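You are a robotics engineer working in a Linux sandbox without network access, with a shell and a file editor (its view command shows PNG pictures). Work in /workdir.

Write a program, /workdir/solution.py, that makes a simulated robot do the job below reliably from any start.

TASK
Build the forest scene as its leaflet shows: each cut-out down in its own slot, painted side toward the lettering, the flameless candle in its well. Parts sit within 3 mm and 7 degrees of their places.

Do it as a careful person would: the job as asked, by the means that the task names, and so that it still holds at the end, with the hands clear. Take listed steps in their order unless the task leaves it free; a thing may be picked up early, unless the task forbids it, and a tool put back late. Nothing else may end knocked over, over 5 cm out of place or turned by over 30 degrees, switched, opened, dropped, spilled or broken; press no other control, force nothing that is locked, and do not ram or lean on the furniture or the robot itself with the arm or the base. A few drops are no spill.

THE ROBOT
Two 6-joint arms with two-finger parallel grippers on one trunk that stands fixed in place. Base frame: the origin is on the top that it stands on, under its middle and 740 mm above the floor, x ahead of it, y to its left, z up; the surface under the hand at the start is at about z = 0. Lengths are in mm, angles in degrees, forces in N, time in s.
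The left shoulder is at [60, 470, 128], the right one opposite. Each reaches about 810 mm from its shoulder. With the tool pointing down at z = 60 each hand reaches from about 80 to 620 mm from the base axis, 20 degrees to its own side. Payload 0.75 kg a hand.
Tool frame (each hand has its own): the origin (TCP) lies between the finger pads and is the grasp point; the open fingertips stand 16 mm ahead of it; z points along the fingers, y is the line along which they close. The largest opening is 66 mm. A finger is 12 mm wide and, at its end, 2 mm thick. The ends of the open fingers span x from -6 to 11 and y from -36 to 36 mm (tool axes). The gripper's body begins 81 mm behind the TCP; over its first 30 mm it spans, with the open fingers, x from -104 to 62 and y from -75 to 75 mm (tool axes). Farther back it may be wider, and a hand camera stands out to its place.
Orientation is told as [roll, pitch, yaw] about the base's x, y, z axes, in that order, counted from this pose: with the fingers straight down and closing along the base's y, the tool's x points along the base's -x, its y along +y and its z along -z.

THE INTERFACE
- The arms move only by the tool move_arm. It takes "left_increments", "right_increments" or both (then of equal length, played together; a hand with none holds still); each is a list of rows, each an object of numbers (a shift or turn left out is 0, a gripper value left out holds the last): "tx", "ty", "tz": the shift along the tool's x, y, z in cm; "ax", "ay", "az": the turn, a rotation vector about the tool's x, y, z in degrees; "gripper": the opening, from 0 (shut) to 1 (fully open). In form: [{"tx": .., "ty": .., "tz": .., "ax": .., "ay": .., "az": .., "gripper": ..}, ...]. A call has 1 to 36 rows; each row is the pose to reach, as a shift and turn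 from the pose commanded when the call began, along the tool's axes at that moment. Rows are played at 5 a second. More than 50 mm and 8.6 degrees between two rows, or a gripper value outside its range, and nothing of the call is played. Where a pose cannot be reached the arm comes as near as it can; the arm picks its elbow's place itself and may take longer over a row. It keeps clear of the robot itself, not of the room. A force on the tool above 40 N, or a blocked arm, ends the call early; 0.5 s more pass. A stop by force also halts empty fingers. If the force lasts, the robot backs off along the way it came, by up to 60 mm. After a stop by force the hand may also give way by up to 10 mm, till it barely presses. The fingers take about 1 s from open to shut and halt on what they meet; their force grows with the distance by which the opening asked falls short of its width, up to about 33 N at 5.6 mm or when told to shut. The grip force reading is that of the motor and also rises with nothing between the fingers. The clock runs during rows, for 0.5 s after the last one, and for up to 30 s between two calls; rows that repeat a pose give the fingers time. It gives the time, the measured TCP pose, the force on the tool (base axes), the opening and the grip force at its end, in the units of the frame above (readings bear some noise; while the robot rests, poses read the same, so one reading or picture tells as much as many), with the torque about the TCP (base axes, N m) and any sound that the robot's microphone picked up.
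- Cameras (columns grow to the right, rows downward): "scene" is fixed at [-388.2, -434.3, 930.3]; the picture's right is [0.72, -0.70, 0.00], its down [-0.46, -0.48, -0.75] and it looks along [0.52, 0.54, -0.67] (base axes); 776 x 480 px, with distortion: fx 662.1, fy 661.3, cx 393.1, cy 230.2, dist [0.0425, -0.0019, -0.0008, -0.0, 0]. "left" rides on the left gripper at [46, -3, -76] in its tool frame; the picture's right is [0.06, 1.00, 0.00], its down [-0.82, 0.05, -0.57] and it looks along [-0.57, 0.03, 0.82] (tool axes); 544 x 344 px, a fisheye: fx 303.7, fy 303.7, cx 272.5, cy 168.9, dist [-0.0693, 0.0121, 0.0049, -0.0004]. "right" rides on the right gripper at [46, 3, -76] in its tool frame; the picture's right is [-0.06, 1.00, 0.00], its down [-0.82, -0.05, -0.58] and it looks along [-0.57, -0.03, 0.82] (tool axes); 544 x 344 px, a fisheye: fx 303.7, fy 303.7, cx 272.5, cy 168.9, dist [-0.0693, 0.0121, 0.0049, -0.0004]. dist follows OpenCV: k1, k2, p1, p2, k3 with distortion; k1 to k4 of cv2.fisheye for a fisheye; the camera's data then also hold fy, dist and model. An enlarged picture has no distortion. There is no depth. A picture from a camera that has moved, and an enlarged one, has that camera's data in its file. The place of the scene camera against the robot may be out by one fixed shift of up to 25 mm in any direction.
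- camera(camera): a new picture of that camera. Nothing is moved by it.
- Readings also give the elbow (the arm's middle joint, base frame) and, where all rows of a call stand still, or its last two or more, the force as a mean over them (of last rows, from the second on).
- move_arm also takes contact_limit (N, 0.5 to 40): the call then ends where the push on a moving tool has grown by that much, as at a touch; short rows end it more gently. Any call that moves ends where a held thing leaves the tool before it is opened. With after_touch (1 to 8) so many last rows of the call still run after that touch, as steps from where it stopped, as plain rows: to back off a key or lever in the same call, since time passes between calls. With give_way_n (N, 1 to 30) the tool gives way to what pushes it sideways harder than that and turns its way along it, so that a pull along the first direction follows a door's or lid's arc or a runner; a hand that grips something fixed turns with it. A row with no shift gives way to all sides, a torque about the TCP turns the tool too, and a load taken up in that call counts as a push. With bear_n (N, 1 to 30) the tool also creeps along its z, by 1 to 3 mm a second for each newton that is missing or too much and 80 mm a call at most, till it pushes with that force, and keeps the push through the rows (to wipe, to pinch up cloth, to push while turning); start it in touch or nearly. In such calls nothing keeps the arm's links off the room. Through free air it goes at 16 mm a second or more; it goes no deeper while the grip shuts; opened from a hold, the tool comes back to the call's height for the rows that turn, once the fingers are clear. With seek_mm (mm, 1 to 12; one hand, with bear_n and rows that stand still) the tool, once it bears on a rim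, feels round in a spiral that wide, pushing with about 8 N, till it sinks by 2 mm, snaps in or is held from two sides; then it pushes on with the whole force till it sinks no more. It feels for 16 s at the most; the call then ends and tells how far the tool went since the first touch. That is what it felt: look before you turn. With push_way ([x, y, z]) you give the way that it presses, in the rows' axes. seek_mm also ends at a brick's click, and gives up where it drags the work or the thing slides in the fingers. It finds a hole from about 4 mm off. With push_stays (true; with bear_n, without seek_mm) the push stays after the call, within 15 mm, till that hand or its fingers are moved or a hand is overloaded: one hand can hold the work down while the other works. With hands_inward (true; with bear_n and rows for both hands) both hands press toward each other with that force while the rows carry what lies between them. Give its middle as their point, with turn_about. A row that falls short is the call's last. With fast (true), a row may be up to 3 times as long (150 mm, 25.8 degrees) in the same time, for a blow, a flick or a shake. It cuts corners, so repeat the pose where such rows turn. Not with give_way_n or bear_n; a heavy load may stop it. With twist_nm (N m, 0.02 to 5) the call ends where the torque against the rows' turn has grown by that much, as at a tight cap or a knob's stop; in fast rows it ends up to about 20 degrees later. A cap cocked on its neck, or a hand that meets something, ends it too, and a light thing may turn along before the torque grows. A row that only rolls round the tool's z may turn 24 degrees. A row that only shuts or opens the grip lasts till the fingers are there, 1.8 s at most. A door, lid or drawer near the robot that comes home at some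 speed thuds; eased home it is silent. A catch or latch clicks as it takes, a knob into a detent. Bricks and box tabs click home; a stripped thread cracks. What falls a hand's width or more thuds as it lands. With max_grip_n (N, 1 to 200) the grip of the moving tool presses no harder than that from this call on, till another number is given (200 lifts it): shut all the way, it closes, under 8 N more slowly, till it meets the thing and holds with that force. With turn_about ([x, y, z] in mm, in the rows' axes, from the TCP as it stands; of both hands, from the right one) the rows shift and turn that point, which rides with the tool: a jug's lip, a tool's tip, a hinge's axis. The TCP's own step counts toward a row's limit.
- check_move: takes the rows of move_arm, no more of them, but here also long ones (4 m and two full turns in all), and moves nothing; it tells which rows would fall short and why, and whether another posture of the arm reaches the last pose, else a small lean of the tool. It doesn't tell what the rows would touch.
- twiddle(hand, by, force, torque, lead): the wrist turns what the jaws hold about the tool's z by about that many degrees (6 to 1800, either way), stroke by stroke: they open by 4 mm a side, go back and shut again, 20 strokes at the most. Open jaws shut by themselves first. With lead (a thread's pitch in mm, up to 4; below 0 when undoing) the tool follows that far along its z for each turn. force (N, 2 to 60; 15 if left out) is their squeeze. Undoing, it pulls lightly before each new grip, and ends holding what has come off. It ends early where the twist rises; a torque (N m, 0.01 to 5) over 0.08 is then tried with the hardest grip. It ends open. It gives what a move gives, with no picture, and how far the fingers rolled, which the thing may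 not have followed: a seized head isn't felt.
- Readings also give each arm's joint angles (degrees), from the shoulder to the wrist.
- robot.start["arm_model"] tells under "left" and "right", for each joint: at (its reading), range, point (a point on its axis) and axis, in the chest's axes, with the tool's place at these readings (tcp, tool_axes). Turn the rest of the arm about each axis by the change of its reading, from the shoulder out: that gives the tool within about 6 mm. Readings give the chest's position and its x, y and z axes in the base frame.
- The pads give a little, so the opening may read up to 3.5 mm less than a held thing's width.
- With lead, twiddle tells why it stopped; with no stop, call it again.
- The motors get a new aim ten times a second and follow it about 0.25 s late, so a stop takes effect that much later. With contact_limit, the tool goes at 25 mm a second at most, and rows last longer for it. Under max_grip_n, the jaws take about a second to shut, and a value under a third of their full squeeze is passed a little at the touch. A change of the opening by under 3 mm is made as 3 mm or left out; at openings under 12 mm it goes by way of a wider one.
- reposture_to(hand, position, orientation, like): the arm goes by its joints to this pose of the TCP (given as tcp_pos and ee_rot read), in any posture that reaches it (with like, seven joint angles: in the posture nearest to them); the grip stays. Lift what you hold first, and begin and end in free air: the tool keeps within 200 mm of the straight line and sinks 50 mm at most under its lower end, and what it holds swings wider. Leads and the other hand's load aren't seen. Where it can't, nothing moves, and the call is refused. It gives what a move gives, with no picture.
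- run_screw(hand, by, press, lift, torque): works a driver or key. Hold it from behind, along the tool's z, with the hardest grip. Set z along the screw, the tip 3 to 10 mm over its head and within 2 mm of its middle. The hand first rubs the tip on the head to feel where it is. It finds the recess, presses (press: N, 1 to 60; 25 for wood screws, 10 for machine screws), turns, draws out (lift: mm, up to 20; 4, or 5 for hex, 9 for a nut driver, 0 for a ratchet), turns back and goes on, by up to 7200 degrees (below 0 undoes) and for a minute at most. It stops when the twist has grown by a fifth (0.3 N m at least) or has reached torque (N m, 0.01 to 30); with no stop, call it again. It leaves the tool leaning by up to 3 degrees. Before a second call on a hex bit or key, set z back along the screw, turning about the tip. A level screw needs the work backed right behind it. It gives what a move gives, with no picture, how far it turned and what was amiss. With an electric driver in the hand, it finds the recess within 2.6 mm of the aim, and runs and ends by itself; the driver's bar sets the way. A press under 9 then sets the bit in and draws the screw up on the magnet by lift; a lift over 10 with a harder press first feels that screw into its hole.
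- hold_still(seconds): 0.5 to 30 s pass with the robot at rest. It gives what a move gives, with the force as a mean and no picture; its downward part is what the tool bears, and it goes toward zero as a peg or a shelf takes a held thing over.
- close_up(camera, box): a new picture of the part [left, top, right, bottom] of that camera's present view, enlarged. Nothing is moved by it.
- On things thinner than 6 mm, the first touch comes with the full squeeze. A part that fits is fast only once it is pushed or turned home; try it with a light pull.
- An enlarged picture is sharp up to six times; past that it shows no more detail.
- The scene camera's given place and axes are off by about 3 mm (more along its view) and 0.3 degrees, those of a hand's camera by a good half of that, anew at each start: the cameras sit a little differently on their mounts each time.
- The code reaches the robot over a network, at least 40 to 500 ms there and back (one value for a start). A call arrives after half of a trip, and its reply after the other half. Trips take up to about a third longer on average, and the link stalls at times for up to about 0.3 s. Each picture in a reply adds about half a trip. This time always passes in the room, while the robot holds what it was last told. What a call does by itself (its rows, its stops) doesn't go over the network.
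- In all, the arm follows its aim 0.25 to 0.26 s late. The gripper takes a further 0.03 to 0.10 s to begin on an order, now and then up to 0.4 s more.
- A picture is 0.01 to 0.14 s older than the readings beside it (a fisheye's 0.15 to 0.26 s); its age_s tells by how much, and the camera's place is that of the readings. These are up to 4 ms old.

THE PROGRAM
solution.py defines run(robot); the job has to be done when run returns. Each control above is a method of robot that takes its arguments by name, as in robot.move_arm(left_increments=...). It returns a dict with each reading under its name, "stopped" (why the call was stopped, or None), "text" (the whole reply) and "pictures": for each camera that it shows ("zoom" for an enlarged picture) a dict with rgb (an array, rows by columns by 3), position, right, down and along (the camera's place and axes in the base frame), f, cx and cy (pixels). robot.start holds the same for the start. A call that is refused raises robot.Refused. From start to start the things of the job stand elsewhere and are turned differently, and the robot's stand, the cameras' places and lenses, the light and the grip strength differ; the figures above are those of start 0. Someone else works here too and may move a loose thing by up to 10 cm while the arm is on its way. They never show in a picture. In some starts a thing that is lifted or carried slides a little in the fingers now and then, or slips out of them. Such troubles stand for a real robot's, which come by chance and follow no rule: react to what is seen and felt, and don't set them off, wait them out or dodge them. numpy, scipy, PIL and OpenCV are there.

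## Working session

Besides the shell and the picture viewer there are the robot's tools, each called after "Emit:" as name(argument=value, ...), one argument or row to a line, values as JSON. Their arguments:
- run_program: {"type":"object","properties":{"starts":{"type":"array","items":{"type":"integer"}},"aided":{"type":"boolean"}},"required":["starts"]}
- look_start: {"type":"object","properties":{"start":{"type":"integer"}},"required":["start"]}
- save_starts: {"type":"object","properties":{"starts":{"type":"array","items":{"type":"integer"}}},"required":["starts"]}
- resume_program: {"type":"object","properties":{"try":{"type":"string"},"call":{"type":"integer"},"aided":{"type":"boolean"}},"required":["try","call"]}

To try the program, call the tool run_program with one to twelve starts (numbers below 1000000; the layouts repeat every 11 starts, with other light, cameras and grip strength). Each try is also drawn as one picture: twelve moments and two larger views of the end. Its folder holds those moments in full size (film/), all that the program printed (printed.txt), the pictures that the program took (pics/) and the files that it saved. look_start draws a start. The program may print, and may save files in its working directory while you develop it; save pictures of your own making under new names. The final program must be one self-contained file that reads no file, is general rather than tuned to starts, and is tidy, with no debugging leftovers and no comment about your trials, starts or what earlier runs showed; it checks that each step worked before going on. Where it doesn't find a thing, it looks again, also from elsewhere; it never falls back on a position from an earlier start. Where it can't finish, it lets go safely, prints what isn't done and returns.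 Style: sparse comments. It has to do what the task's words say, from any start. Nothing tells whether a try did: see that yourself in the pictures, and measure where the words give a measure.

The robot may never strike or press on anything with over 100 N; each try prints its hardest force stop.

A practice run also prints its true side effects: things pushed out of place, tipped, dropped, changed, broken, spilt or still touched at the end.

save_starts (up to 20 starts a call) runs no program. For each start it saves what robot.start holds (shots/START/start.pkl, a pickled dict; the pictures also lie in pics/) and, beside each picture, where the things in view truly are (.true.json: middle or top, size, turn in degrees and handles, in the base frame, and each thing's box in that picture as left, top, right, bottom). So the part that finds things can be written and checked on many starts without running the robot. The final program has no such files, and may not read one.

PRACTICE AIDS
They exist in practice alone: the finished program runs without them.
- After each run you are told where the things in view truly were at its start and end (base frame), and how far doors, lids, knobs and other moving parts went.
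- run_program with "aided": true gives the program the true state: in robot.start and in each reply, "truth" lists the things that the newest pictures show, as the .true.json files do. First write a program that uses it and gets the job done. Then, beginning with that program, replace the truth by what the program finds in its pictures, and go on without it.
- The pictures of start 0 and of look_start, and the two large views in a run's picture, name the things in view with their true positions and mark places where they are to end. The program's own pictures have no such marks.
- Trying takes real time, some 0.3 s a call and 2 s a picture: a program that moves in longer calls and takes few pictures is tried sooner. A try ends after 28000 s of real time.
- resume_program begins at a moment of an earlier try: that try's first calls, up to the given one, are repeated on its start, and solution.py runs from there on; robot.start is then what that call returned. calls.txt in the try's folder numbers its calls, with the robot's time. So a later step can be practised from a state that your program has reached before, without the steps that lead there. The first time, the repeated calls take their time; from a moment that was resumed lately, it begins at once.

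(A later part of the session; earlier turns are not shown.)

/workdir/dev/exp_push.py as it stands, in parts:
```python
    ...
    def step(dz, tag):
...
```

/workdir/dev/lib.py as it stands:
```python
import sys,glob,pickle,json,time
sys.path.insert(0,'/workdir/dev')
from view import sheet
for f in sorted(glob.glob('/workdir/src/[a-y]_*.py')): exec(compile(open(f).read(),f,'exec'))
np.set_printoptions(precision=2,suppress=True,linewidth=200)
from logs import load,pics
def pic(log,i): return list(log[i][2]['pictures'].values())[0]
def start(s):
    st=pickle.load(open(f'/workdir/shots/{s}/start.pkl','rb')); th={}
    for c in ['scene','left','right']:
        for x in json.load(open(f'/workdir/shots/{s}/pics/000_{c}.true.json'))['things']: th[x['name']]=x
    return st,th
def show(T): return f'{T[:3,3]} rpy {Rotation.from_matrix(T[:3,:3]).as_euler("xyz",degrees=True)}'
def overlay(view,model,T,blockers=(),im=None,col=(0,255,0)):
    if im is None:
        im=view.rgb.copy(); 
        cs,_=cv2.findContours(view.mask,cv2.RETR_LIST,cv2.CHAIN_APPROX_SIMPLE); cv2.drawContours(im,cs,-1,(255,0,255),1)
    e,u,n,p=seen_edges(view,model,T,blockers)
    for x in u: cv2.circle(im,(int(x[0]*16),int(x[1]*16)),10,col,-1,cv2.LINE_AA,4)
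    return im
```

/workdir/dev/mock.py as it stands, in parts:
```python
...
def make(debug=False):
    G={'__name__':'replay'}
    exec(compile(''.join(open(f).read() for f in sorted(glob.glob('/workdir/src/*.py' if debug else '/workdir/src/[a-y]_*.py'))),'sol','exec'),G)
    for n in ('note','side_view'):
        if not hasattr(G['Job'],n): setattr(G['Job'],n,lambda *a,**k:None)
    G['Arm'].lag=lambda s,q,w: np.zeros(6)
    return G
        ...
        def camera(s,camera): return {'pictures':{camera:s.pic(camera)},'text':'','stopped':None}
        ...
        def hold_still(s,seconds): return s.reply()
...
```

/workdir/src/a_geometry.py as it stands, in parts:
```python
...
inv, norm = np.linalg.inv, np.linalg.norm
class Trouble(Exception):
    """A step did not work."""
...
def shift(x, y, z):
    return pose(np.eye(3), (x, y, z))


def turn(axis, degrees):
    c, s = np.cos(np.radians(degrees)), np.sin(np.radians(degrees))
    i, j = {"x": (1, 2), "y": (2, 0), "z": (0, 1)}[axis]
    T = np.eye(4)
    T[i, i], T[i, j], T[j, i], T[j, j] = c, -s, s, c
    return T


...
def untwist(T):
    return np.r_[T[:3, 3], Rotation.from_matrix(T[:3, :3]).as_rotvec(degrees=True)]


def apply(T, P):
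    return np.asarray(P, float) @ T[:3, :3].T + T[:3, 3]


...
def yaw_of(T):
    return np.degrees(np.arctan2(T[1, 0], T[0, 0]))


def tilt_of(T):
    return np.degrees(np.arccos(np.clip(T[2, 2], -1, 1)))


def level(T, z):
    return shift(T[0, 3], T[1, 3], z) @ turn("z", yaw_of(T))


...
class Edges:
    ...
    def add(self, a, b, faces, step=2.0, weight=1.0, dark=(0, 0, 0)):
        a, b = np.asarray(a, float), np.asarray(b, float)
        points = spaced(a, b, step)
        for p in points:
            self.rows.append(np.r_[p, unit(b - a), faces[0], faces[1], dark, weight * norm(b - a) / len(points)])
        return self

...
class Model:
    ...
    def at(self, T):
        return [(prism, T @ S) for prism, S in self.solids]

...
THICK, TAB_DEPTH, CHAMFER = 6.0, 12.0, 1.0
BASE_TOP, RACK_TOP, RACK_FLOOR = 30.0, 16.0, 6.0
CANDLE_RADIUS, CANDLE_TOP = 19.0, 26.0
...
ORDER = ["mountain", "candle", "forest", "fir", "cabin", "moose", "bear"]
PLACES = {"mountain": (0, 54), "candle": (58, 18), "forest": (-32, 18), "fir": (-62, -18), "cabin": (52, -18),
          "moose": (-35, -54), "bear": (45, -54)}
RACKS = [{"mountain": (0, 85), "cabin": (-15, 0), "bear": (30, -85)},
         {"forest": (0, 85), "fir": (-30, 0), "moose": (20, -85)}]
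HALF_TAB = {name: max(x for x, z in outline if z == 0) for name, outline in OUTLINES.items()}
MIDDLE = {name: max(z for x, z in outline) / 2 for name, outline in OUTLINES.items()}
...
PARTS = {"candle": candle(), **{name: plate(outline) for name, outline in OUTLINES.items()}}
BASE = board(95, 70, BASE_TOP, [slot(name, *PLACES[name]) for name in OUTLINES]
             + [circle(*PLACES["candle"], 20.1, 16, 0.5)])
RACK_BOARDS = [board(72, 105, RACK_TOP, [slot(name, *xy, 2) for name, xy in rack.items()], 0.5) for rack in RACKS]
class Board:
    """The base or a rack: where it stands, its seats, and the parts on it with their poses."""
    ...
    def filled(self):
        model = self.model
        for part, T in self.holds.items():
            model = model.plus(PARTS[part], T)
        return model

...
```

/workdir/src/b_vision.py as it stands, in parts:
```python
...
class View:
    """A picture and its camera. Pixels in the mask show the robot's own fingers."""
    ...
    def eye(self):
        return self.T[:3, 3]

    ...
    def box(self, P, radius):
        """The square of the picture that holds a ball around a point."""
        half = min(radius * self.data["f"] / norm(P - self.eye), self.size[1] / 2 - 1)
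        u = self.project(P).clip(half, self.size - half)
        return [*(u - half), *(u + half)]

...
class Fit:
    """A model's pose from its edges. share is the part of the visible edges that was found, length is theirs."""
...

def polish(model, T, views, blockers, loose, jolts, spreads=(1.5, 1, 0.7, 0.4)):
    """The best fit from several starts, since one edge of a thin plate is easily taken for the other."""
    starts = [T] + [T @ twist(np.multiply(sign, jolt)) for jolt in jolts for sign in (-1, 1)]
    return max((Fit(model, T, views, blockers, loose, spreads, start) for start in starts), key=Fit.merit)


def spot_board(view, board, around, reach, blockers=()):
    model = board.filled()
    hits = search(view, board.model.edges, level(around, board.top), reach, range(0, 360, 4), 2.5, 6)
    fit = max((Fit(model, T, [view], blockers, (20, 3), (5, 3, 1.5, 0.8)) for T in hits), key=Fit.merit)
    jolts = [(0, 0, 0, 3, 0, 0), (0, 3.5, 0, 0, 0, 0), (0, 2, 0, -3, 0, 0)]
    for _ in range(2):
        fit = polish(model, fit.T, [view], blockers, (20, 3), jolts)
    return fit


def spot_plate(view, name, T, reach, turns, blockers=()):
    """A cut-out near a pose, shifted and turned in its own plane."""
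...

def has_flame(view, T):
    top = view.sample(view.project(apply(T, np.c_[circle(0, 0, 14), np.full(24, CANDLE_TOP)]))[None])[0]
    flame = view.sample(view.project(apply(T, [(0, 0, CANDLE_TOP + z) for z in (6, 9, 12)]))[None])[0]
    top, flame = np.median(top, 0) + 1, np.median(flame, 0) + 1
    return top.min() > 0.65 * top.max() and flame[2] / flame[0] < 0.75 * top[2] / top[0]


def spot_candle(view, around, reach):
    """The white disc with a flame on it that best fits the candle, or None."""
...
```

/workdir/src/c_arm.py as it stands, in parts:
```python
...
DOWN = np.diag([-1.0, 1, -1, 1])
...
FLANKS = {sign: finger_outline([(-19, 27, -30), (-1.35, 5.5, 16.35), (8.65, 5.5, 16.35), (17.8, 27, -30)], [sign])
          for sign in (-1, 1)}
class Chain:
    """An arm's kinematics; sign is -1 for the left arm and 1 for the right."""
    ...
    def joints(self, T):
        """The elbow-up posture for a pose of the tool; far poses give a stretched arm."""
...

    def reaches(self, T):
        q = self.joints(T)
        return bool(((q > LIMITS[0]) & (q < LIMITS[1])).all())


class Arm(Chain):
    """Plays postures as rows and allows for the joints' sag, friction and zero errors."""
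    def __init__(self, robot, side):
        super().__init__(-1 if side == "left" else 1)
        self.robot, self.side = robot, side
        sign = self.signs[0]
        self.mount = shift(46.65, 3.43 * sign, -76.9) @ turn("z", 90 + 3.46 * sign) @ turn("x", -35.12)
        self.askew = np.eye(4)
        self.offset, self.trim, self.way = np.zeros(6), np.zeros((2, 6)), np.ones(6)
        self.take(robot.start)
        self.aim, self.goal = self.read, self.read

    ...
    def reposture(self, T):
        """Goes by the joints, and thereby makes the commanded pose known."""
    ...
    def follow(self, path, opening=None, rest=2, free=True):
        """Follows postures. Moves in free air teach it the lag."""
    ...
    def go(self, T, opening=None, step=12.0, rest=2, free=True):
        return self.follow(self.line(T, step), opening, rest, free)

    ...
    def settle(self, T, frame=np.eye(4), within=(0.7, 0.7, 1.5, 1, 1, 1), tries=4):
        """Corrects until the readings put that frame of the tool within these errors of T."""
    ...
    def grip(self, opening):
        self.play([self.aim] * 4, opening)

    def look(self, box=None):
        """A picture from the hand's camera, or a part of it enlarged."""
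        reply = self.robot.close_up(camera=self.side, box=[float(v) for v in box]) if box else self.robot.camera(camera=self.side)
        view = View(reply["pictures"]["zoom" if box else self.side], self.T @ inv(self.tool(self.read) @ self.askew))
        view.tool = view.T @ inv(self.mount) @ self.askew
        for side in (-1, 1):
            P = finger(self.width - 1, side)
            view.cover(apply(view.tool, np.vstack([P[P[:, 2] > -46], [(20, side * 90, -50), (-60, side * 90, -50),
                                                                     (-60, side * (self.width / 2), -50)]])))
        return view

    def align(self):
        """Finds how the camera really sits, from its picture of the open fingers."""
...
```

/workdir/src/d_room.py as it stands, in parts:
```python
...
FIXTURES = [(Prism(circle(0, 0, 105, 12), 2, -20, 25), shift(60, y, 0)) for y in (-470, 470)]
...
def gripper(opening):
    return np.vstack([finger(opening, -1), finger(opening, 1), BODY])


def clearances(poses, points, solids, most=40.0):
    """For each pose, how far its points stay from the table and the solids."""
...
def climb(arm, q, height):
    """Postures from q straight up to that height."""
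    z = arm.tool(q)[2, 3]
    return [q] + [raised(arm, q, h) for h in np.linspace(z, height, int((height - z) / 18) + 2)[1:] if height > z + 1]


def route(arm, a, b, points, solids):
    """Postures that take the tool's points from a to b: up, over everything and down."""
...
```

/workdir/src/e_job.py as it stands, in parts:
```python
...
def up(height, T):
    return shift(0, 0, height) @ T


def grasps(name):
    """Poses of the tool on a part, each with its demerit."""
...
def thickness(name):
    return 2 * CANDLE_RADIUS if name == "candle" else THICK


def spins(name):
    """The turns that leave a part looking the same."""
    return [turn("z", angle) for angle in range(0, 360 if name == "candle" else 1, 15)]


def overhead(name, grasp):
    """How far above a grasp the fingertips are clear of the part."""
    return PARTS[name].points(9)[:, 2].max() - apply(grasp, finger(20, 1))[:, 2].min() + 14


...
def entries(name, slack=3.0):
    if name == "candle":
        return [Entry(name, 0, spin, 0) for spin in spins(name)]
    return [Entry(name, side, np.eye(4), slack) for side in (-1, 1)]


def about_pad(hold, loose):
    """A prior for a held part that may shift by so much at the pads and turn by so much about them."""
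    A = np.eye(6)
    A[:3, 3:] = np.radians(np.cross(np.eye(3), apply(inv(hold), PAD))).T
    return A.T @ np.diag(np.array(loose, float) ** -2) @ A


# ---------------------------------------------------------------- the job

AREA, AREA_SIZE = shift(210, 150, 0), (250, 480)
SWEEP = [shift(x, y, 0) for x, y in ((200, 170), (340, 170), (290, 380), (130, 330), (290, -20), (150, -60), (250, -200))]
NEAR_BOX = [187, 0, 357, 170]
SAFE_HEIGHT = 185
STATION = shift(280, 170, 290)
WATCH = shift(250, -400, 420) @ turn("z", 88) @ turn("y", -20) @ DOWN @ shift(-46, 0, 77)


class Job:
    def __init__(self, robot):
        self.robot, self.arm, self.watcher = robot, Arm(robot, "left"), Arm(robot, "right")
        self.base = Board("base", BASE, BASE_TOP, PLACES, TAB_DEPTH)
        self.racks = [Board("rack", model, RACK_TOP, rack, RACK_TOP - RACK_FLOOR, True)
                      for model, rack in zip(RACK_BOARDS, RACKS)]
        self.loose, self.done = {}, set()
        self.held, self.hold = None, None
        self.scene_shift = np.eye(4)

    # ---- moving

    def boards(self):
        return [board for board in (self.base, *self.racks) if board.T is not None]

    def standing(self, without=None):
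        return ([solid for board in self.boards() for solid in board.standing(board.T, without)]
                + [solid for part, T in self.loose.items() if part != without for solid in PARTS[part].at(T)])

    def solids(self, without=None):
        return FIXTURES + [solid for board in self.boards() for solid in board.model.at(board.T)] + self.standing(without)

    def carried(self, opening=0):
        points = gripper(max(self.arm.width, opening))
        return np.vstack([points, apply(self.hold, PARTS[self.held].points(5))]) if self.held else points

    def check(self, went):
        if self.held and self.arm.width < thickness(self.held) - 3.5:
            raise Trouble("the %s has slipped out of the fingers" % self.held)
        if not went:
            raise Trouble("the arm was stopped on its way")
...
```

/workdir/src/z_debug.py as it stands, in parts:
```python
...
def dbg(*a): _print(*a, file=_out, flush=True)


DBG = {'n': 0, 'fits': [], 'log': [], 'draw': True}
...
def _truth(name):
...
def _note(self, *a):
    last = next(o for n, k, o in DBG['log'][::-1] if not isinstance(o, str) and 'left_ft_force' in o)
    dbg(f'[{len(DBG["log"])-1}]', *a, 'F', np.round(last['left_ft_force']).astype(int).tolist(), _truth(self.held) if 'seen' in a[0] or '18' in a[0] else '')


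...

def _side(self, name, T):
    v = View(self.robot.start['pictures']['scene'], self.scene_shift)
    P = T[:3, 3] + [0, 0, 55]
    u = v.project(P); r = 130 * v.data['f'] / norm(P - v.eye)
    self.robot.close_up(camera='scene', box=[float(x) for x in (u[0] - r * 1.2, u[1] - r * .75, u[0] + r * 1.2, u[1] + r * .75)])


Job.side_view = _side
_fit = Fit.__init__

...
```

```bash
cd /workdir && python3 - <<'E'
p='/workdir/src/e_job.py'; s=open(p).read()
head=s[:s.index('# ---------------------------------------------------------------- the job')]
job='''# ---------------------------------------------------------------- the job

AREA, AREA_SIZE = shift(210, 150, 0), (250, 480)
SWEEP = [shift(x, y, 0) for x, y in ((200, 170), (290, -20), (290, 380), (340, 170), (130, 330), (150, -60), (250, -200))]
NEAR_BOX = [187, 0, 357, 170]
STATION = shift(280, 170, 290)
WATCH = shift(250, -400, 420) @ turn("z", 88) @ turn("y", -20) @ DOWN @ shift(-46, 0, 77)
TRIES = 6


class NoRoom(Trouble):
    """The part cannot be set in as it is held."""


class Job:
    def __init__(self, robot):
        self.robot, self.arm, self.watcher = robot, Arm(robot, "left"), Arm(robot, "right")
        self.base = Board("base", BASE, BASE_TOP, PLACES, TAB_DEPTH)
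        self.racks = [Board("rack", model, RACK_TOP, rack, RACK_TOP - RACK_FLOOR, True)
                      for model, rack in zip(RACK_BOARDS, RACKS)]
        self.loose, self.done = {}, set()
        self.held = self.hold = self.gauged = None
        self.scene_shift = np.eye(4)

    # ---- moving

    def boards(self):
        return [board for board in (self.base, *self.racks) if board.T is not None]

    def standing(self, without=None):
        return ([solid for board in self.boards() for solid in board.standing(board.T, without)]
                + [solid for part, T in self.loose.items() if part != without for solid in PARTS[part].at(T)])

    def solids(self, without=None):
        return FIXTURES + [solid for board in self.boards() for solid in board.model.at(board.T)] + self.standing(without)

    def carried(self, opening=0):
        points = gripper(max(self.arm.width, opening))
        return np.vstack([points, apply(self.hold, PARTS[self.held].points(5))]) if self.held else points

    def check(self, went):
        if self.held and self.arm.width < thickness(self.held) - 3.5:
            name, self.held = self.held, None
            self.dropped(name)
            raise Trouble("the %s has slipped out of the fingers" % name)
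        if not went:
            raise Trouble("the arm was stopped on its way")

    def move(self, T, opening=None, step=12.0, free=True):
        self.check(self.arm.go(T, opening, step, free=free))

    def travel(self, T, opening=None):
        arm = self.arm
        if not arm.reaches(T):
            raise Trouble("a place is out of reach")
        path = route(arm, arm.goal, arm.joints(T), self.carried(opening or 0), self.solids())
        self.check(arm.follow(path, opening, rest=3))

    def view_from_above(self, place, distance=320, swing=0, slant=21):
        """A picture with that place at a slant to the fingers, in the part of the view that they leave free."""
        P, slant = place[:3, 3], np.radians(13 if self.held else slant)
        for lean in range(0, 50, 8):
            T = shift(*P) @ turn("z", self.arm.azimuth(P)) @ turn("y", -lean) @ turn("z", np.clip(swing, -150, 150))
            T = T @ DOWN @ shift(np.sin(slant) * distance - 46, 0, 77 - np.cos(slant) * distance)
            T = up(max(0, SAFE_HEIGHT - apply(T, self.carried())[:, 2].min()), T)
            if self.arm.reaches(up(25, T)):
                break
        self.travel(T, None if self.held else 66)
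        return self.arm.look()

    def withdraw(self):
        """Straight up, out of whatever the hand is in."""
        arm = self.arm
        arm.goal = arm.q
        if not self.held:
            arm.grip(min(66, arm.width + 6))
        height = arm.T[2, 3] + SAFE_HEIGHT - apply(arm.T, self.carried())[:, 2].min()
        self.check(arm.follow(climb(arm, arm.q, height)))
        arm.reposture(up(5, arm.T))

    # ---- finding

    def scene(self):
        return View(self.robot.camera(camera="scene")["pictures"]["scene"], self.scene_shift)

    def in_hand(self, view):
        return PARTS[self.held].at(view.tool @ self.hold) if self.held else []

    def in_front(self, board, view):
        return self.in_hand(view) + [solid for other in self.boards() if other is not board
                                     for solid in other.standing(other.T)]

    def find_board(self, board, guess, **how):
        """Looks at the guess and then all over the table; gives an enlarged view and the board's pose in it."""
        for place in [guess] + SWEEP:
            for _ in range(2):
                view = self.view_from_above(place, **how)
                blockers = self.in_front(board, view)
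                fit = spot_board(view, board, place, 160, blockers)
                if fit.merit() < 0.5:
                    break
                if norm((fit.T - place)[:2, 3]) < 70:
                    close = self.arm.look(view.box(fit.T[:3, 3], 125))
                    fit = polish(board.filled(), fit.T, [close], blockers, (20, 3), BOARD_JOLTS)
                    self.note("board", board.name, fit.merit())
                    if fit.merit() > 0.62:
                        return close, fit.T
                    break
                place = fit.T
        raise Trouble("the %s is not found" % board.name)

    def survey(self):
        """Finds the boards, and from how they look from several places the joints' zero errors."""
        scene, sightings = self.scene(), []
        rough = {board: spot_board(scene, board, AREA, AREA_SIZE) for board in (self.base, *self.racks)}
        for board, swing in ((self.racks[1], 0), (self.base, -35), (self.base, 35), (self.racks[0], 0)):
            guess = board.T if board.T is not None else rough[board].T if rough[board].merit() > 0.62 else SWEEP[0]
            view, T = self.find_board(board, guess, swing=swing)
            if board.T is not None and norm((T - board.T)[:2, 3]) > 15:
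                sightings = [sighting for sighting in sightings if sighting[0] is not board]
            sightings.append((board, self.arm.read, inv(view.tool) @ T))
            board.T = level(T, board.top)
            self.calibrate(sightings)
        clearest = max(rough, key=lambda board: rough[board].merit())
        self.scene_shift = shift(*(clearest.T - rough[clearest].T)[:3, 3].clip(-40, 40))

    def calibrate(self, sightings):
        boards = self.boards()

        def places(x):
            return {b: b.T @ shift(*v[:2], 0) @ turn("z", v[2]) for b, v in zip(boards, x[6:].reshape(-1, 3))}

        def misfit(x):
            T = places(x)
            off = [untwist(inv(T[b]) @ self.arm.tool(read + x[:6]) @ seen) for b, read, seen in sightings]
            return np.r_[(np.array(off) / (2, 2, 2, 0.5, 0.5, 0.4)).ravel(), x[:6] / (0.1, 1, 1, 3, 3, 3)]

        x = least_squares(misfit, np.r_[self.arm.offset, np.zeros(3 * len(boards))], loss="cauchy", f_scale=2).x
        for board, T in places(x).items():
            board.T = T
        self.arm.goal = self.arm.goal + x[:6] - self.arm.offset
        self.arm.offset = x[:6]

    def find_candle(self):
        guess = spot_candle(self.scene(), AREA, AREA_SIZE)
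        for place in ([guess.T] if guess else []) + SWEEP:
            fit = spot_candle(self.view_from_above(place, 290), place, (160, 160))
            if fit:
                self.loose["candle"] = shift(*fit.T[:2, 3], 0)
                return
        raise Trouble("the candle is not found")

    def sight(self, board, views, T, loose):
        """A board's pose as it is seen from here."""
        blockers = self.in_front(board, views[0])
        if board is self.base:
            fit = Fit(BASE, T, views, blockers + board.standing(T), loose)
        else:
            fit = Fit(board.filled(), T, views, blockers, loose, (3, 1.5, 0.7, 0.4, 0.25))
        if fit.share < (0.62 if board is self.base else 0.5) and fit.length > 30:
            raise Trouble("the %s is not where it was" % board.name)
        return fit.T

    # ---- choosing a grasp

    def room(self, name, poses, opening):
        """Merit of the tool's poses, from the room that they leave."""
        if not all(self.arm.reaches(T) for T in poses):
            return -np.inf
        gap = clearances(poses, gripper(opening), self.solids(name), 12).min()
        return min(gap, 10) / 2 + 2 * min(gap - 3, 0)

    def best_entry(self, name, board, grasp):
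        mouth = up(board.depth, board.T @ board.seats[name])
        rated = []
        for entry in entries(name):
            poses = [mouth @ T @ grasp for T in entry.poses]
            rated.append((self.room(name, poses, thickness(name) + 5) - 0.02 * tilt_of(poses[0] @ DOWN), entry))
        return max(rated, key=lambda option: option[0])

    def choose(self, name, source):
        """The grasp with the most room, both where the part is and where it goes."""
        options = []
        for grasp, demerit in grasps(name):
            steps = (-4, 20, overhead(name, grasp) + 10)
            here, spin = max(((self.room(name, [up(h, source @ S @ grasp) for h in steps], thickness(name) + 18), S)
                              for S in spins(name)), key=lambda option: option[0])
            if here > -np.inf:
                outlook = -np.sign(grasp[0, 0] * PLACES[name][0]) * (name != "candle")
                options.append((here + self.best_entry(name, self.base, grasp)[0] - demerit - outlook, grasp, spin))
        merit, *choice = max(options, key=lambda option: option[0], default=(-np.inf,))
        if merit < -15:
            raise Trouble("there is no room to grasp the " + name)
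        return choice

    # ---- picking

    def holder(self, name):
        return next((board for board in self.boards() if name in board.holds), None)

    def take(self, name):
        arm, board = self.arm, self.holder(name)
        source = board.T @ board.holds[name] if board else self.loose[name]
        grasp, spin = self.choose(name, source)
        source = source @ spin

        def measure(loose):
            view = arm.look()
            if board:
                place = board.holds[name] @ spin
                return self.sight(board, [view], source @ inv(place), loose) @ place
            fit = Fit(PARTS[name], source, [view], (), (4, 4, 2, 0.5, 0.5, 0.1))
            if fit.share < 0.6:
                del self.loose[name]
                raise Trouble("the %s is not where it was" % name)
            return fit.T

        self.travel(up(overhead(name, grasp), source @ grasp), thickness(name) + 26)
        source = measure((4, 0.6))
        self.move(up(8, source @ grasp), thickness(name) + 18)
        source = measure((1.2, 0.2))
        self.move(source @ grasp)
        arm.settle(source @ grasp, within=(1.2, 0.9, 2, 0.6, 1, 0.6))
        arm.grip(0)
        del (board.holds if board else self.loose)[name]
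        if abs(arm.width - thickness(name) + 1) > 2.5:
            raise Trouble("the grip on the %s failed" % name)
        self.held, self.hold, self.gauged = name, inv(grasp), inv(grasp)
        arm.goal = arm.q
        self.move(up(32, arm.T), step=6)

    def gauge(self):
        """Shows a cut-out's bare side to the other hand's camera, which sees how it sits in the fingers."""
        name, side = self.held, 1 if self.hold[1, 1] > 0 else -1
        self.travel(STATION @ turn("z", 90 + 90 * side) @ DOWN)
        whole, T = self.watcher.look(), self.arm.T @ self.hold
        for reach in (70, 10):
            view = self.watcher.look(whole.box(apply(T, (0, 0, MIDDLE[name] + 15)), MIDDLE[name] + 30 + reach))
            part = spot_plate(view, name, T, reach, range(-18, 19, 3))
            T = part.T
        tool = spot_finger(view, side, T @ inv(self.hold))
        self.note("gauge seen", part.share, tool.share, untwist(inv(self.hold) @ inv(tool.T) @ T))
        if min(part.share, tool.share) < 0.6:
            raise Trouble("the %s is not seen in the fingers" % name)
        self.hold = self.gauged = inv(tool.T) @ T

    def check_hold(self, view):
        """The hand's own camera sees all of the candle's seat in the fingers, but a cut-out only edge-on."""
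        candle = self.held == "candle"
        prior = about_pad(self.gauged, (3, 0.5, 4, 0.4, 3, 0.6) if candle else (0.02, 0.5, 0.02, 0.4, 0.02, 0.6))
        fit = Fit(PARTS[self.held], view.tool @ self.gauged, [view], (), prior, (3,) * candle + (1.5, 0.7, 0.4, 0.25))
        self.hold = inv(view.tool) @ fit.T
        self.note("hold", fit.share, untwist(inv(self.gauged) @ self.hold))

    # ---- placing

    def approach(self, name, board):
        """Makes sure from above where the board is; gives its pose as seen, and the way in."""
        for _ in range(3):
            merit, entry = self.best_entry(name, board, inv(self.hold))
            if merit < -6:
                raise NoRoom("there is no room to set the %s in" % name)
            swing = -self.arm.joints(board.T @ board.seats[name] @ entry.above @ inv(self.hold))[5]
            before, (_, seen) = board.T, self.find_board(board, board.T, swing=swing, distance=300)
            board.T = level(seen, board.top)
            if norm(untwist(inv(before) @ board.T)) < 10:
                return seen, entry
        raise Trouble("the %s does not stay in place" % board.name)

    def put(self, name, board):
        arm, cutout = self.arm, name != "candle"
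        if cutout:
            self.gauge()
        seen, entry = self.approach(name, board)

        def mouth():
            return seen @ up(board.depth, board.seats[name])

        def tool(T):
            return mouth() @ T @ inv(self.hold)

        def off(T, frame=np.eye(4)):
            return untwist(inv(mouth() @ T @ frame) @ arm.T @ self.hold @ frame)

        def look(loose=(1.5, 1.5, 1, 0.25, 0.25, 0.6)):
            views = [arm.look(), arm.look(NEAR_BOX)]
            self.check_hold(views[1])
            return self.sight(board, views, seen, loose)

        def push(T, step):
            """Moves in touch with the board; tells by how much the part falls short."""
            self.move(tool(T), step=step, free=False)
            self.note("push", off(T, entry.tip))
            return off(T, entry.tip)[:3]

        self.travel(tool(up(22, entry.above)))
        seen = look((3, 0.5))
        self.note("at 18", off(entry.above, entry.tip))
        self.move(tool(up(4, entry.above)), step=4)
        for _ in range(2):
            arm.settle(mouth() @ up(2.5, entry.above) @ entry.tip, self.hold @ entry.tip,
                       (1 if cutout else 0.5, 0.35, 1.2, 1, 1, 0.35 if cutout else 2), 5)
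            seen = look()
            self.note("seen", off(entry.above, entry.tip))
            if (np.abs(off(entry.above, entry.tip)[[0, 1, 5]]) < ((1.5, 0.5, 0.5) if cutout else (0.7, 0.6, 9))).all():
                break
        asides = [(0, 0), (0, 2.5), (0, -2.5)] + [(2.5, 0), (-2.5, 0)] * (not cutout)
        if not any(push(shift(x, y, -5) @ entry.above, 1.5)[2] < 2.5 for x, y in asides):
            raise Trouble("the %s does not find its seat" % name)
        if cutout:
            push(entry.at_end, 2)
            if push(entry.upright, 4)[2] > 4:
                raise Trouble("the %s does not go in" % name)
        seen = look()
        if push(up(0 if cutout else 1, entry.poses[-1]), 2)[2] > 6:
            raise Trouble("the %s does not go home" % name)
        self.note("home seen", off(entry.poses[-1]))
        arm.grip(thickness(name) + 6)
        self.held, board.holds[name] = None, board.seats[name]
        arm.goal = arm.q
        self.move(up(overhead(name, inv(self.hold)) + 10, arm.T), step=8)

    def review(self, names):
        """Looks at the scene from the front, and notes which of these parts sit in their places."""
        base = self.base
        front = (yaw_of(base.T) + 90 - self.arm.azimuth(base.T[:3, 3]) + 180) % 360 - 180
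        view, T = self.find_board(base, base.T, distance=280, swing=front, slant=30)
        base.T = level(T, BASE_TOP)
        for name in names:
            seat = T @ base.seats[name]
            close = self.arm.look(self.arm.whole.box(apply(seat, (0, 0, 40)), 85))
            fit = spot_seated(close, name, seat, BASE.at(T) + base.standing(T, name))
            off = untwist(inv(seat) @ fit.T)
            self.note("review seen", name, fit.merit(), off)
            self.done.discard(name)
            if fit.merit() < 0.45:
                del base.holds[name]
            elif norm(off[:3]) < 2.8 and norm(off[3:5]) < 3.5:
                self.done.add(name)
            else:
                base.holds[name] = inv(T) @ fit.T

    # ---- the whole

    def build(self, name):
        if name in self.base.holds:
            self.review([name])
        if name in self.done:
            return
        if not self.held:
            if not self.holder(name) and name not in self.loose:
                self.find(name)
            self.take(name)
        try:
            self.put(name, self.base)
        except NoRoom:
            self.put_back()
            raise
        self.review([name])
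        if name not in self.done:
            raise Trouble("the %s does not sit right" % name)

    def find(self, name):
        if name != "candle":
            raise Trouble("the %s is lost" % name)
        self.find_candle()

    def dropped(self, name):
        pass

    def put_back(self):
        self.put(self.held, next(rack for rack in self.racks if self.held in rack.seats))

    def attempt(self, step, *args, tries=TRIES):
        for _ in range(tries):
            try:
                step(*args)
                return True
            except (Trouble, self.robot.Refused) as trouble:
                print("Trouble:", trouble)
                self.note("TROUBLE", trouble)
            try:
                self.withdraw()
            except (Trouble, self.robot.Refused) as trouble:
                print("Trouble:", trouble)
        return False

    def prepare(self):
        self.watcher.reposture(WATCH)
        self.arm.reposture(up(20, self.arm.T))
        self.arm.align()
        self.survey()

    def work(self):
        if self.attempt(self.prepare, tries=2):
            for name in ORDER:
                if not self.attempt(self.build, name) and self.held:
                    self.attempt(self.put_back, tries=2)
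        missing = [name for name in ORDER if name not in self.done]
        print("Not done: " + ", ".join(missing) if missing else "The forest scene is built.")


def run(robot):
    Job(robot).work()
'''
open(p,'w').write(head+job)

p='/workdir/src/b_vision.py'; s=open(p).read()
s=s.replace('''    jolts = [(0, 0, 0, 3, 0, 0), (0, 3.5, 0, 0, 0, 0), (0, 2, 0, -3, 0, 0)]
    for _ in range(2):
        fit = polish(model, fit.T, [view], blockers, (20, 3), jolts)
    return fit
''','''    return polish(model, fit.T, [view], blockers, (20, 3), BOARD_JOLTS)
''')
s=s.replace('''def polish(''','''BOARD_JOLTS = [(0, 0, 0, 3, 0, 0), (0, 3.5, 0, 0, 0, 0), (0, 2, 0, -3, 0, 0)]


def polish(''')
s=s.replace('''def has_flame(''','''def spot_finger(view, side, T):
    """The tool near a pose, shifted and turned in the plane of its pads."""
    jolts = [(0, 0, 7, 0, 0, 0), (0, 0, 14, 0, 0, 0), (6, 0, 0, 0, 0, 0), (1, 0, 0, 0, -7, 0), (2, 0, 0, 0, -14, 0)]
    return polish(FLANKS[side], T, [view], (), (10, 0.02, 10, 0.02, 10, 0.02), jolts, (3, 1.5, 0.7, 0.4))


def spot_seated(view, name, seat, blockers):
    """A part in its seat, or caught on the rim of it."""
    half = HALF_TAB.get(name, CANDLE_RADIUS)
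    starts = [seat, seat @ shift(0, 0, TAB_DEPTH)]
    for side, rise in ((-1, 5), (1, 5), (-1, 12), (1, 12)):
        tilt = np.degrees(np.arctan(rise / 2 / half))
        starts.append(seat @ shift(side * (half + 1.5), 0, TAB_DEPTH) @ turn("y", -side * tilt) @ shift(-side * half, 0, 0))
    loose = (3, 3, 3, 4, 4, 0.1) if name == "candle" else (3, 0.4, 3, 1.5, 4, 0.4)
    fits = [Fit(PARTS[name], T, [view], blockers, loose, (2, 1, 0.6, 0.4)) for T in starts]
    return max(fits, key=lambda fit: fit.merit() + 0.05 * (fit is fits[0]))


def has_flame(''')
open(p,'w').write(s)

p='/workdir/src/c_arm.py'; s=open(p).read()
s=s.replace('''    def reaches(self, T):''','''    def azimuth(self, P):
        return np.degrees(np.arctan2(P[1] - self.shoulder[1], P[0] - self.shoulder[0]))

    def reaches(self, T):''')
s=s.replace('''                                                                     (-60, side * (self.width / 2), -50)]])))
        return view''','''                                                                     (-60, side * (self.width / 2), -50)]])))
        self.whole = self.whole if box else view
        return view''')
s=s.replace("self.askew = np.eye(4)\n","self.askew, self.whole = np.eye(4), None\n",1)
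open(p,'w').write(s)

p='/workdir/src/z_debug.py'; s=open(p).read()
i=s.index('def _side('); j=s.index('_fit = Fit.__init__')
s=s[:i]+'''def _dropped(self, name):
    self.robot.hold_still(seconds=2)
    self.watcher.look(); self.scene()
    dbg('DROPPED', name, DBG.get('truth', {}).get(name))


Job.dropped = _dropped
'''+s[j:]
s=s.replace("_truth(self.held) if","_truth(self.held or a[1]) if")
s=s.replace("dbg(f'[{len(DBG[\"log\"])-1}]', *a,","dbg(f'[{len(DBG[\"log\"])-1}]', *(round(x, 2) if isinstance(x, float) else x for x in a),")
open(p,'w').write(s)
p='/workdir/dev/mock.py'; s=open(p).read()
s=s.replace("for n in ('note','side_view')","for n in ('note',)")
open(p,'w').write(s)
E
cat > /tmp/a.py <<'E'
exec(open('/workdir/dev/lib.py').read())
c=Chain(-1); P=(200,200,0)
for sw in (-60,60): print(sw,c.joints(shift(200,200,200)@turn('z',c.azimuth(P)+sw)@DOWN))
st,_=start(0); 
for side in ('left','right'):
    class R: start=st
    a=Arm(R,side); print(untwist(inv(a.T@a.mount)@View(st['pictures'][side]).T))
E
python3 /tmp/a.py; python3 dev/mock.py
```

```text
-60 [ 62.59 -10.18 106.66   0.    83.52 -60.  ]
60 [ 62.59 -10.18 106.66   0.    83.52  60.  ]
[ 0.24 -0.19  0.02  0.01  0.01 -0.09]
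[-1.16 -0.86 -0.01 -0.01  0.05 -0.05]Traceback (most recent call last):
  File "/workdir/dev/mock.py", line 52, in <module>
    try: job.work(); print(b,'ok',rob.n,round(rob.t),round(time.time()-t,1))
         ~~~~~~~~^^
  File "sol", line 1270, in work
  File "sol", line 1252, in attempt
  File "sol", line 1267, in prepare
  File "sol", line 993, in survey
  File "sol", line 972, in find_board
  File "sol", line 943, in view_from_above
  File "sol", line 931, in travel
  File "sol", line 795, in route
  File "sol", line 787, in climb
    raise ValueError(
        f"Number of samples, {num}, must be non-negative."
    )
ValueError: Number of samples, -3, must be non-negative.
Traceback (most recent call last):
  File "/workdir/dev/mock.py", line 52, in <module>
    try: job.work(); print(b,'ok',rob.n,round(rob.t),round(time.time()-t,1))
         ~~~~~~~~^^
  File "sol", line 1270, in work
  File "sol", line 1252, in attempt
  File "sol", line 1267, in prepare
  File "sol", line 993, in survey
  File "sol", line 972, in find_board
  File "sol", line 943, in view_from_above
  File "sol", line 931, in travel
  File "sol", line 795, in route
  File "sol", line 787, in climb
ValueError: Number of samples, -3, must be non-negative.
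Traceback (most recent call last):
  File "/workdir/dev/mock.py", line 52, in <module>
    try: job.work(); print(b,'ok',rob.n,round(rob.t),round(time.time()-t,1))
         ~~~~~~~~^^
  File "sol", line 1270, in work
  File "sol", line 1252, in attempt
  File "sol", line 1267, in prepare
  File "sol", line 993, in survey
  File "sol", line 972, in find_board
  File "sol", line 943, in view_from_above
  File "sol", line 931, in travel
  File "sol", line 795, in route
  File "sol", line 787, in climb
ValueError: Number of samples, -3, must be non-negative.
Traceback (most recent call last):
  File "/workdir/dev/mock.py", line 52, in <module>
    try: job.work(); print(b,'ok',rob.n,round(rob.t),round(time.time()-t,1))
         ~~~~~~~~^^
  File "sol", line 1270, in work
  File "sol", line 1252, in attempt
  File "sol", line 1267, in prepare
  File "sol", line 993, in survey
  File "sol", line 972, in find_board
  File "sol", line 943, in view_from_above
  File "sol", line 931, in travel
  File "sol", line 795, in route
  File "sol", line 787, in climb
ValueError: Number of samples, -3, must be non-negative.
```

```bash
cd /workdir && ls -la . src dev runs | head -100 && wc -l src/*.py
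```

```text
.:
total 88
drwxr-xr-x  8 agent agent  4096 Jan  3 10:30 .
drwxr-xr-x 22 root  root   4096 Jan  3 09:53 ..
drwxr-xr-x  2 agent agent  4096 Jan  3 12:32 dev
drwxr-xr-x  2 agent agent  4096 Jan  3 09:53 pics
drwxr-xr-x 32 agent agent  4096 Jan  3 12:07 runs
drwxr-xr-x 22 agent agent  4096 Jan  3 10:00 shots
-rw-r--r--  1 agent agent 56270 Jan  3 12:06 solution.py
drwxr-xr-x  2 agent agent  4096 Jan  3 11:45 src
drwxr-xr-x  3 agent agent  4096 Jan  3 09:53 start0

dev:
total 72
drwxr-xr-x 2 agent agent 4096 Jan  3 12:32 .
drwxr-xr-x 8 agent agent 4096 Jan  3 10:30 ..
-rw-r--r-- 1 agent agent 2085 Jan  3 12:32 bench_board.py
-rwxr-xr-x 1 agent agent  182 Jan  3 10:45 build.sh
-rw-r--r-- 1 agent agent 7501 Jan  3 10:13 capture.py
-rw-r--r-- 1 agent agent 3048 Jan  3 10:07 common.py
-rw-r--r-- 1 agent agent 1468 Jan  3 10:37 exp_fric.py
-rw-r--r-- 1 agent agent  998 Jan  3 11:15 exp_push.py
-rw-r--r-- 1 agent agent 2668 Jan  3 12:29 fingers.py
-rw-r--r-- 1 agent agent 4095 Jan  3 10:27 geo.py
-rw-r--r-- 1 agent agent 1043 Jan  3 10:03 kin.py
-rw-r--r-- 1 agent agent 1053 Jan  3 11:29 lib.py
-rw-r--r-- 1 agent agent  903 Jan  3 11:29 logs.py
-rw-r--r-- 1 agent agent 3896 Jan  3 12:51 mock.py
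-rw-r--r-- 1 agent agent 1499 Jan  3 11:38 outl.py
-rw-r--r-- 1 agent agent 1428 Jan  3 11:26 replay.py
-rw-r--r-- 1 agent agent  660 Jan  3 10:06 view.py

runs:
total 128
drwxr-xr-x 32 agent agent 4096 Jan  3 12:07 .
drwxr-xr-x  8 agent agent 4096 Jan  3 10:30 ..
drwxr-xr-x  4 agent agent 4096 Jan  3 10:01 002_start4
drwxr-xr-x  4 agent agent 4096 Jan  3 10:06 003_start4
drwxr-xr-x  4 agent agent 4096 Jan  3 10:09 004_start4
drwxr-xr-x  4 agent agent 4096 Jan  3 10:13 005_start4
drwxr-xr-x  4 agent agent 4096 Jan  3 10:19 006_start4
drwxr-xr-x  4 agent agent 4096 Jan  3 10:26 007_start4
drwxr-xr-x  4 agent agent 4096 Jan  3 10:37 008_start4
drwxr-xr-x  4 agent agent 4096 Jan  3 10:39 009_start4
drwxr-xr-x  4 agent agent 4096 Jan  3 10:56 010_start4
drwxr-xr-x  4 agent agent 4096 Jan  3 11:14 011_start0
drwxr-xr-x  4 agent agent 4096 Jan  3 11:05 011_start1
drwxr-xr-x  4 agent agent 4096 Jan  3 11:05 011_start2
drwxr-xr-x  4 agent agent 4096 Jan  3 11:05 011_start3
drwxr-xr-x  4 agent agent 4096 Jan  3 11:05 011_start5
drwxr-xr-x  4 agent agent 4096 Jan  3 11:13 011_start6
drwxr-xr-x  4 agent agent 4096 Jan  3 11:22 012_start6
drwxr-xr-x  4 agent agent 4096 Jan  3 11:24 013_start6
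drwxr-xr-x  4 agent agent 4096 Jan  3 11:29 014_start4
drwxr-xr-x  4 agent agent 4096 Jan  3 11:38 015_start4
drwxr-xr-x  4 agent agent 4096 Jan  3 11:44 016_start1
drwxr-xr-x  4 agent agent 4096 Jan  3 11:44 016_start6
drwxr-xr-x  4 agent agent 4096 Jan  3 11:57 017_start1
drwxr-xr-x  4 agent agent 4096 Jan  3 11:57 017_start2
drwxr-xr-x  4 agent agent 4096 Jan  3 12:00 017_start3
drwxr-xr-x  4 agent agent 4096 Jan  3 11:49 017_start6
drwxr-xr-x  4 agent agent 4096 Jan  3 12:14 018_start10
drwxr-xr-x  4 agent agent 4096 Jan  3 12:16 018_start2
drwxr-xr-x  4 agent agent 4096 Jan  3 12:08 018_start7
drwxr-xr-x  4 agent agent 4096 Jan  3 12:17 018_start8
drwxr-xr-x  4 agent agent 4096 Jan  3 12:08 018_start9

src:
total 84
drwxr-xr-x 2 agent agent  4096 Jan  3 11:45 .
drwxr-xr-x 8 agent agent  4096 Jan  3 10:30 ..
-rw-r--r-- 1 agent agent 11652 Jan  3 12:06 a_geometry.py
-rw-r--r-- 1 agent agent 12997 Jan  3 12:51 b_vision.py
-rw-r--r-- 1 agent agent  9096 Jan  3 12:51 c_arm.py
-rw-r--r-- 1 agent agent  4704 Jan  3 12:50 d_room.py
-rw-r--r-- 1 agent agent 20902 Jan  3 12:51 e_job.py
-rw-r--r-- 1 agent agent  3636 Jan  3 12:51 z_debug.py
  274 src/a_geometry.py
  245 src/b_vision.py
  198 src/c_arm.py
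   92 src/d_room.py
  470 src/e_job.py
  104 src/z_debug.py
 1383 total
```

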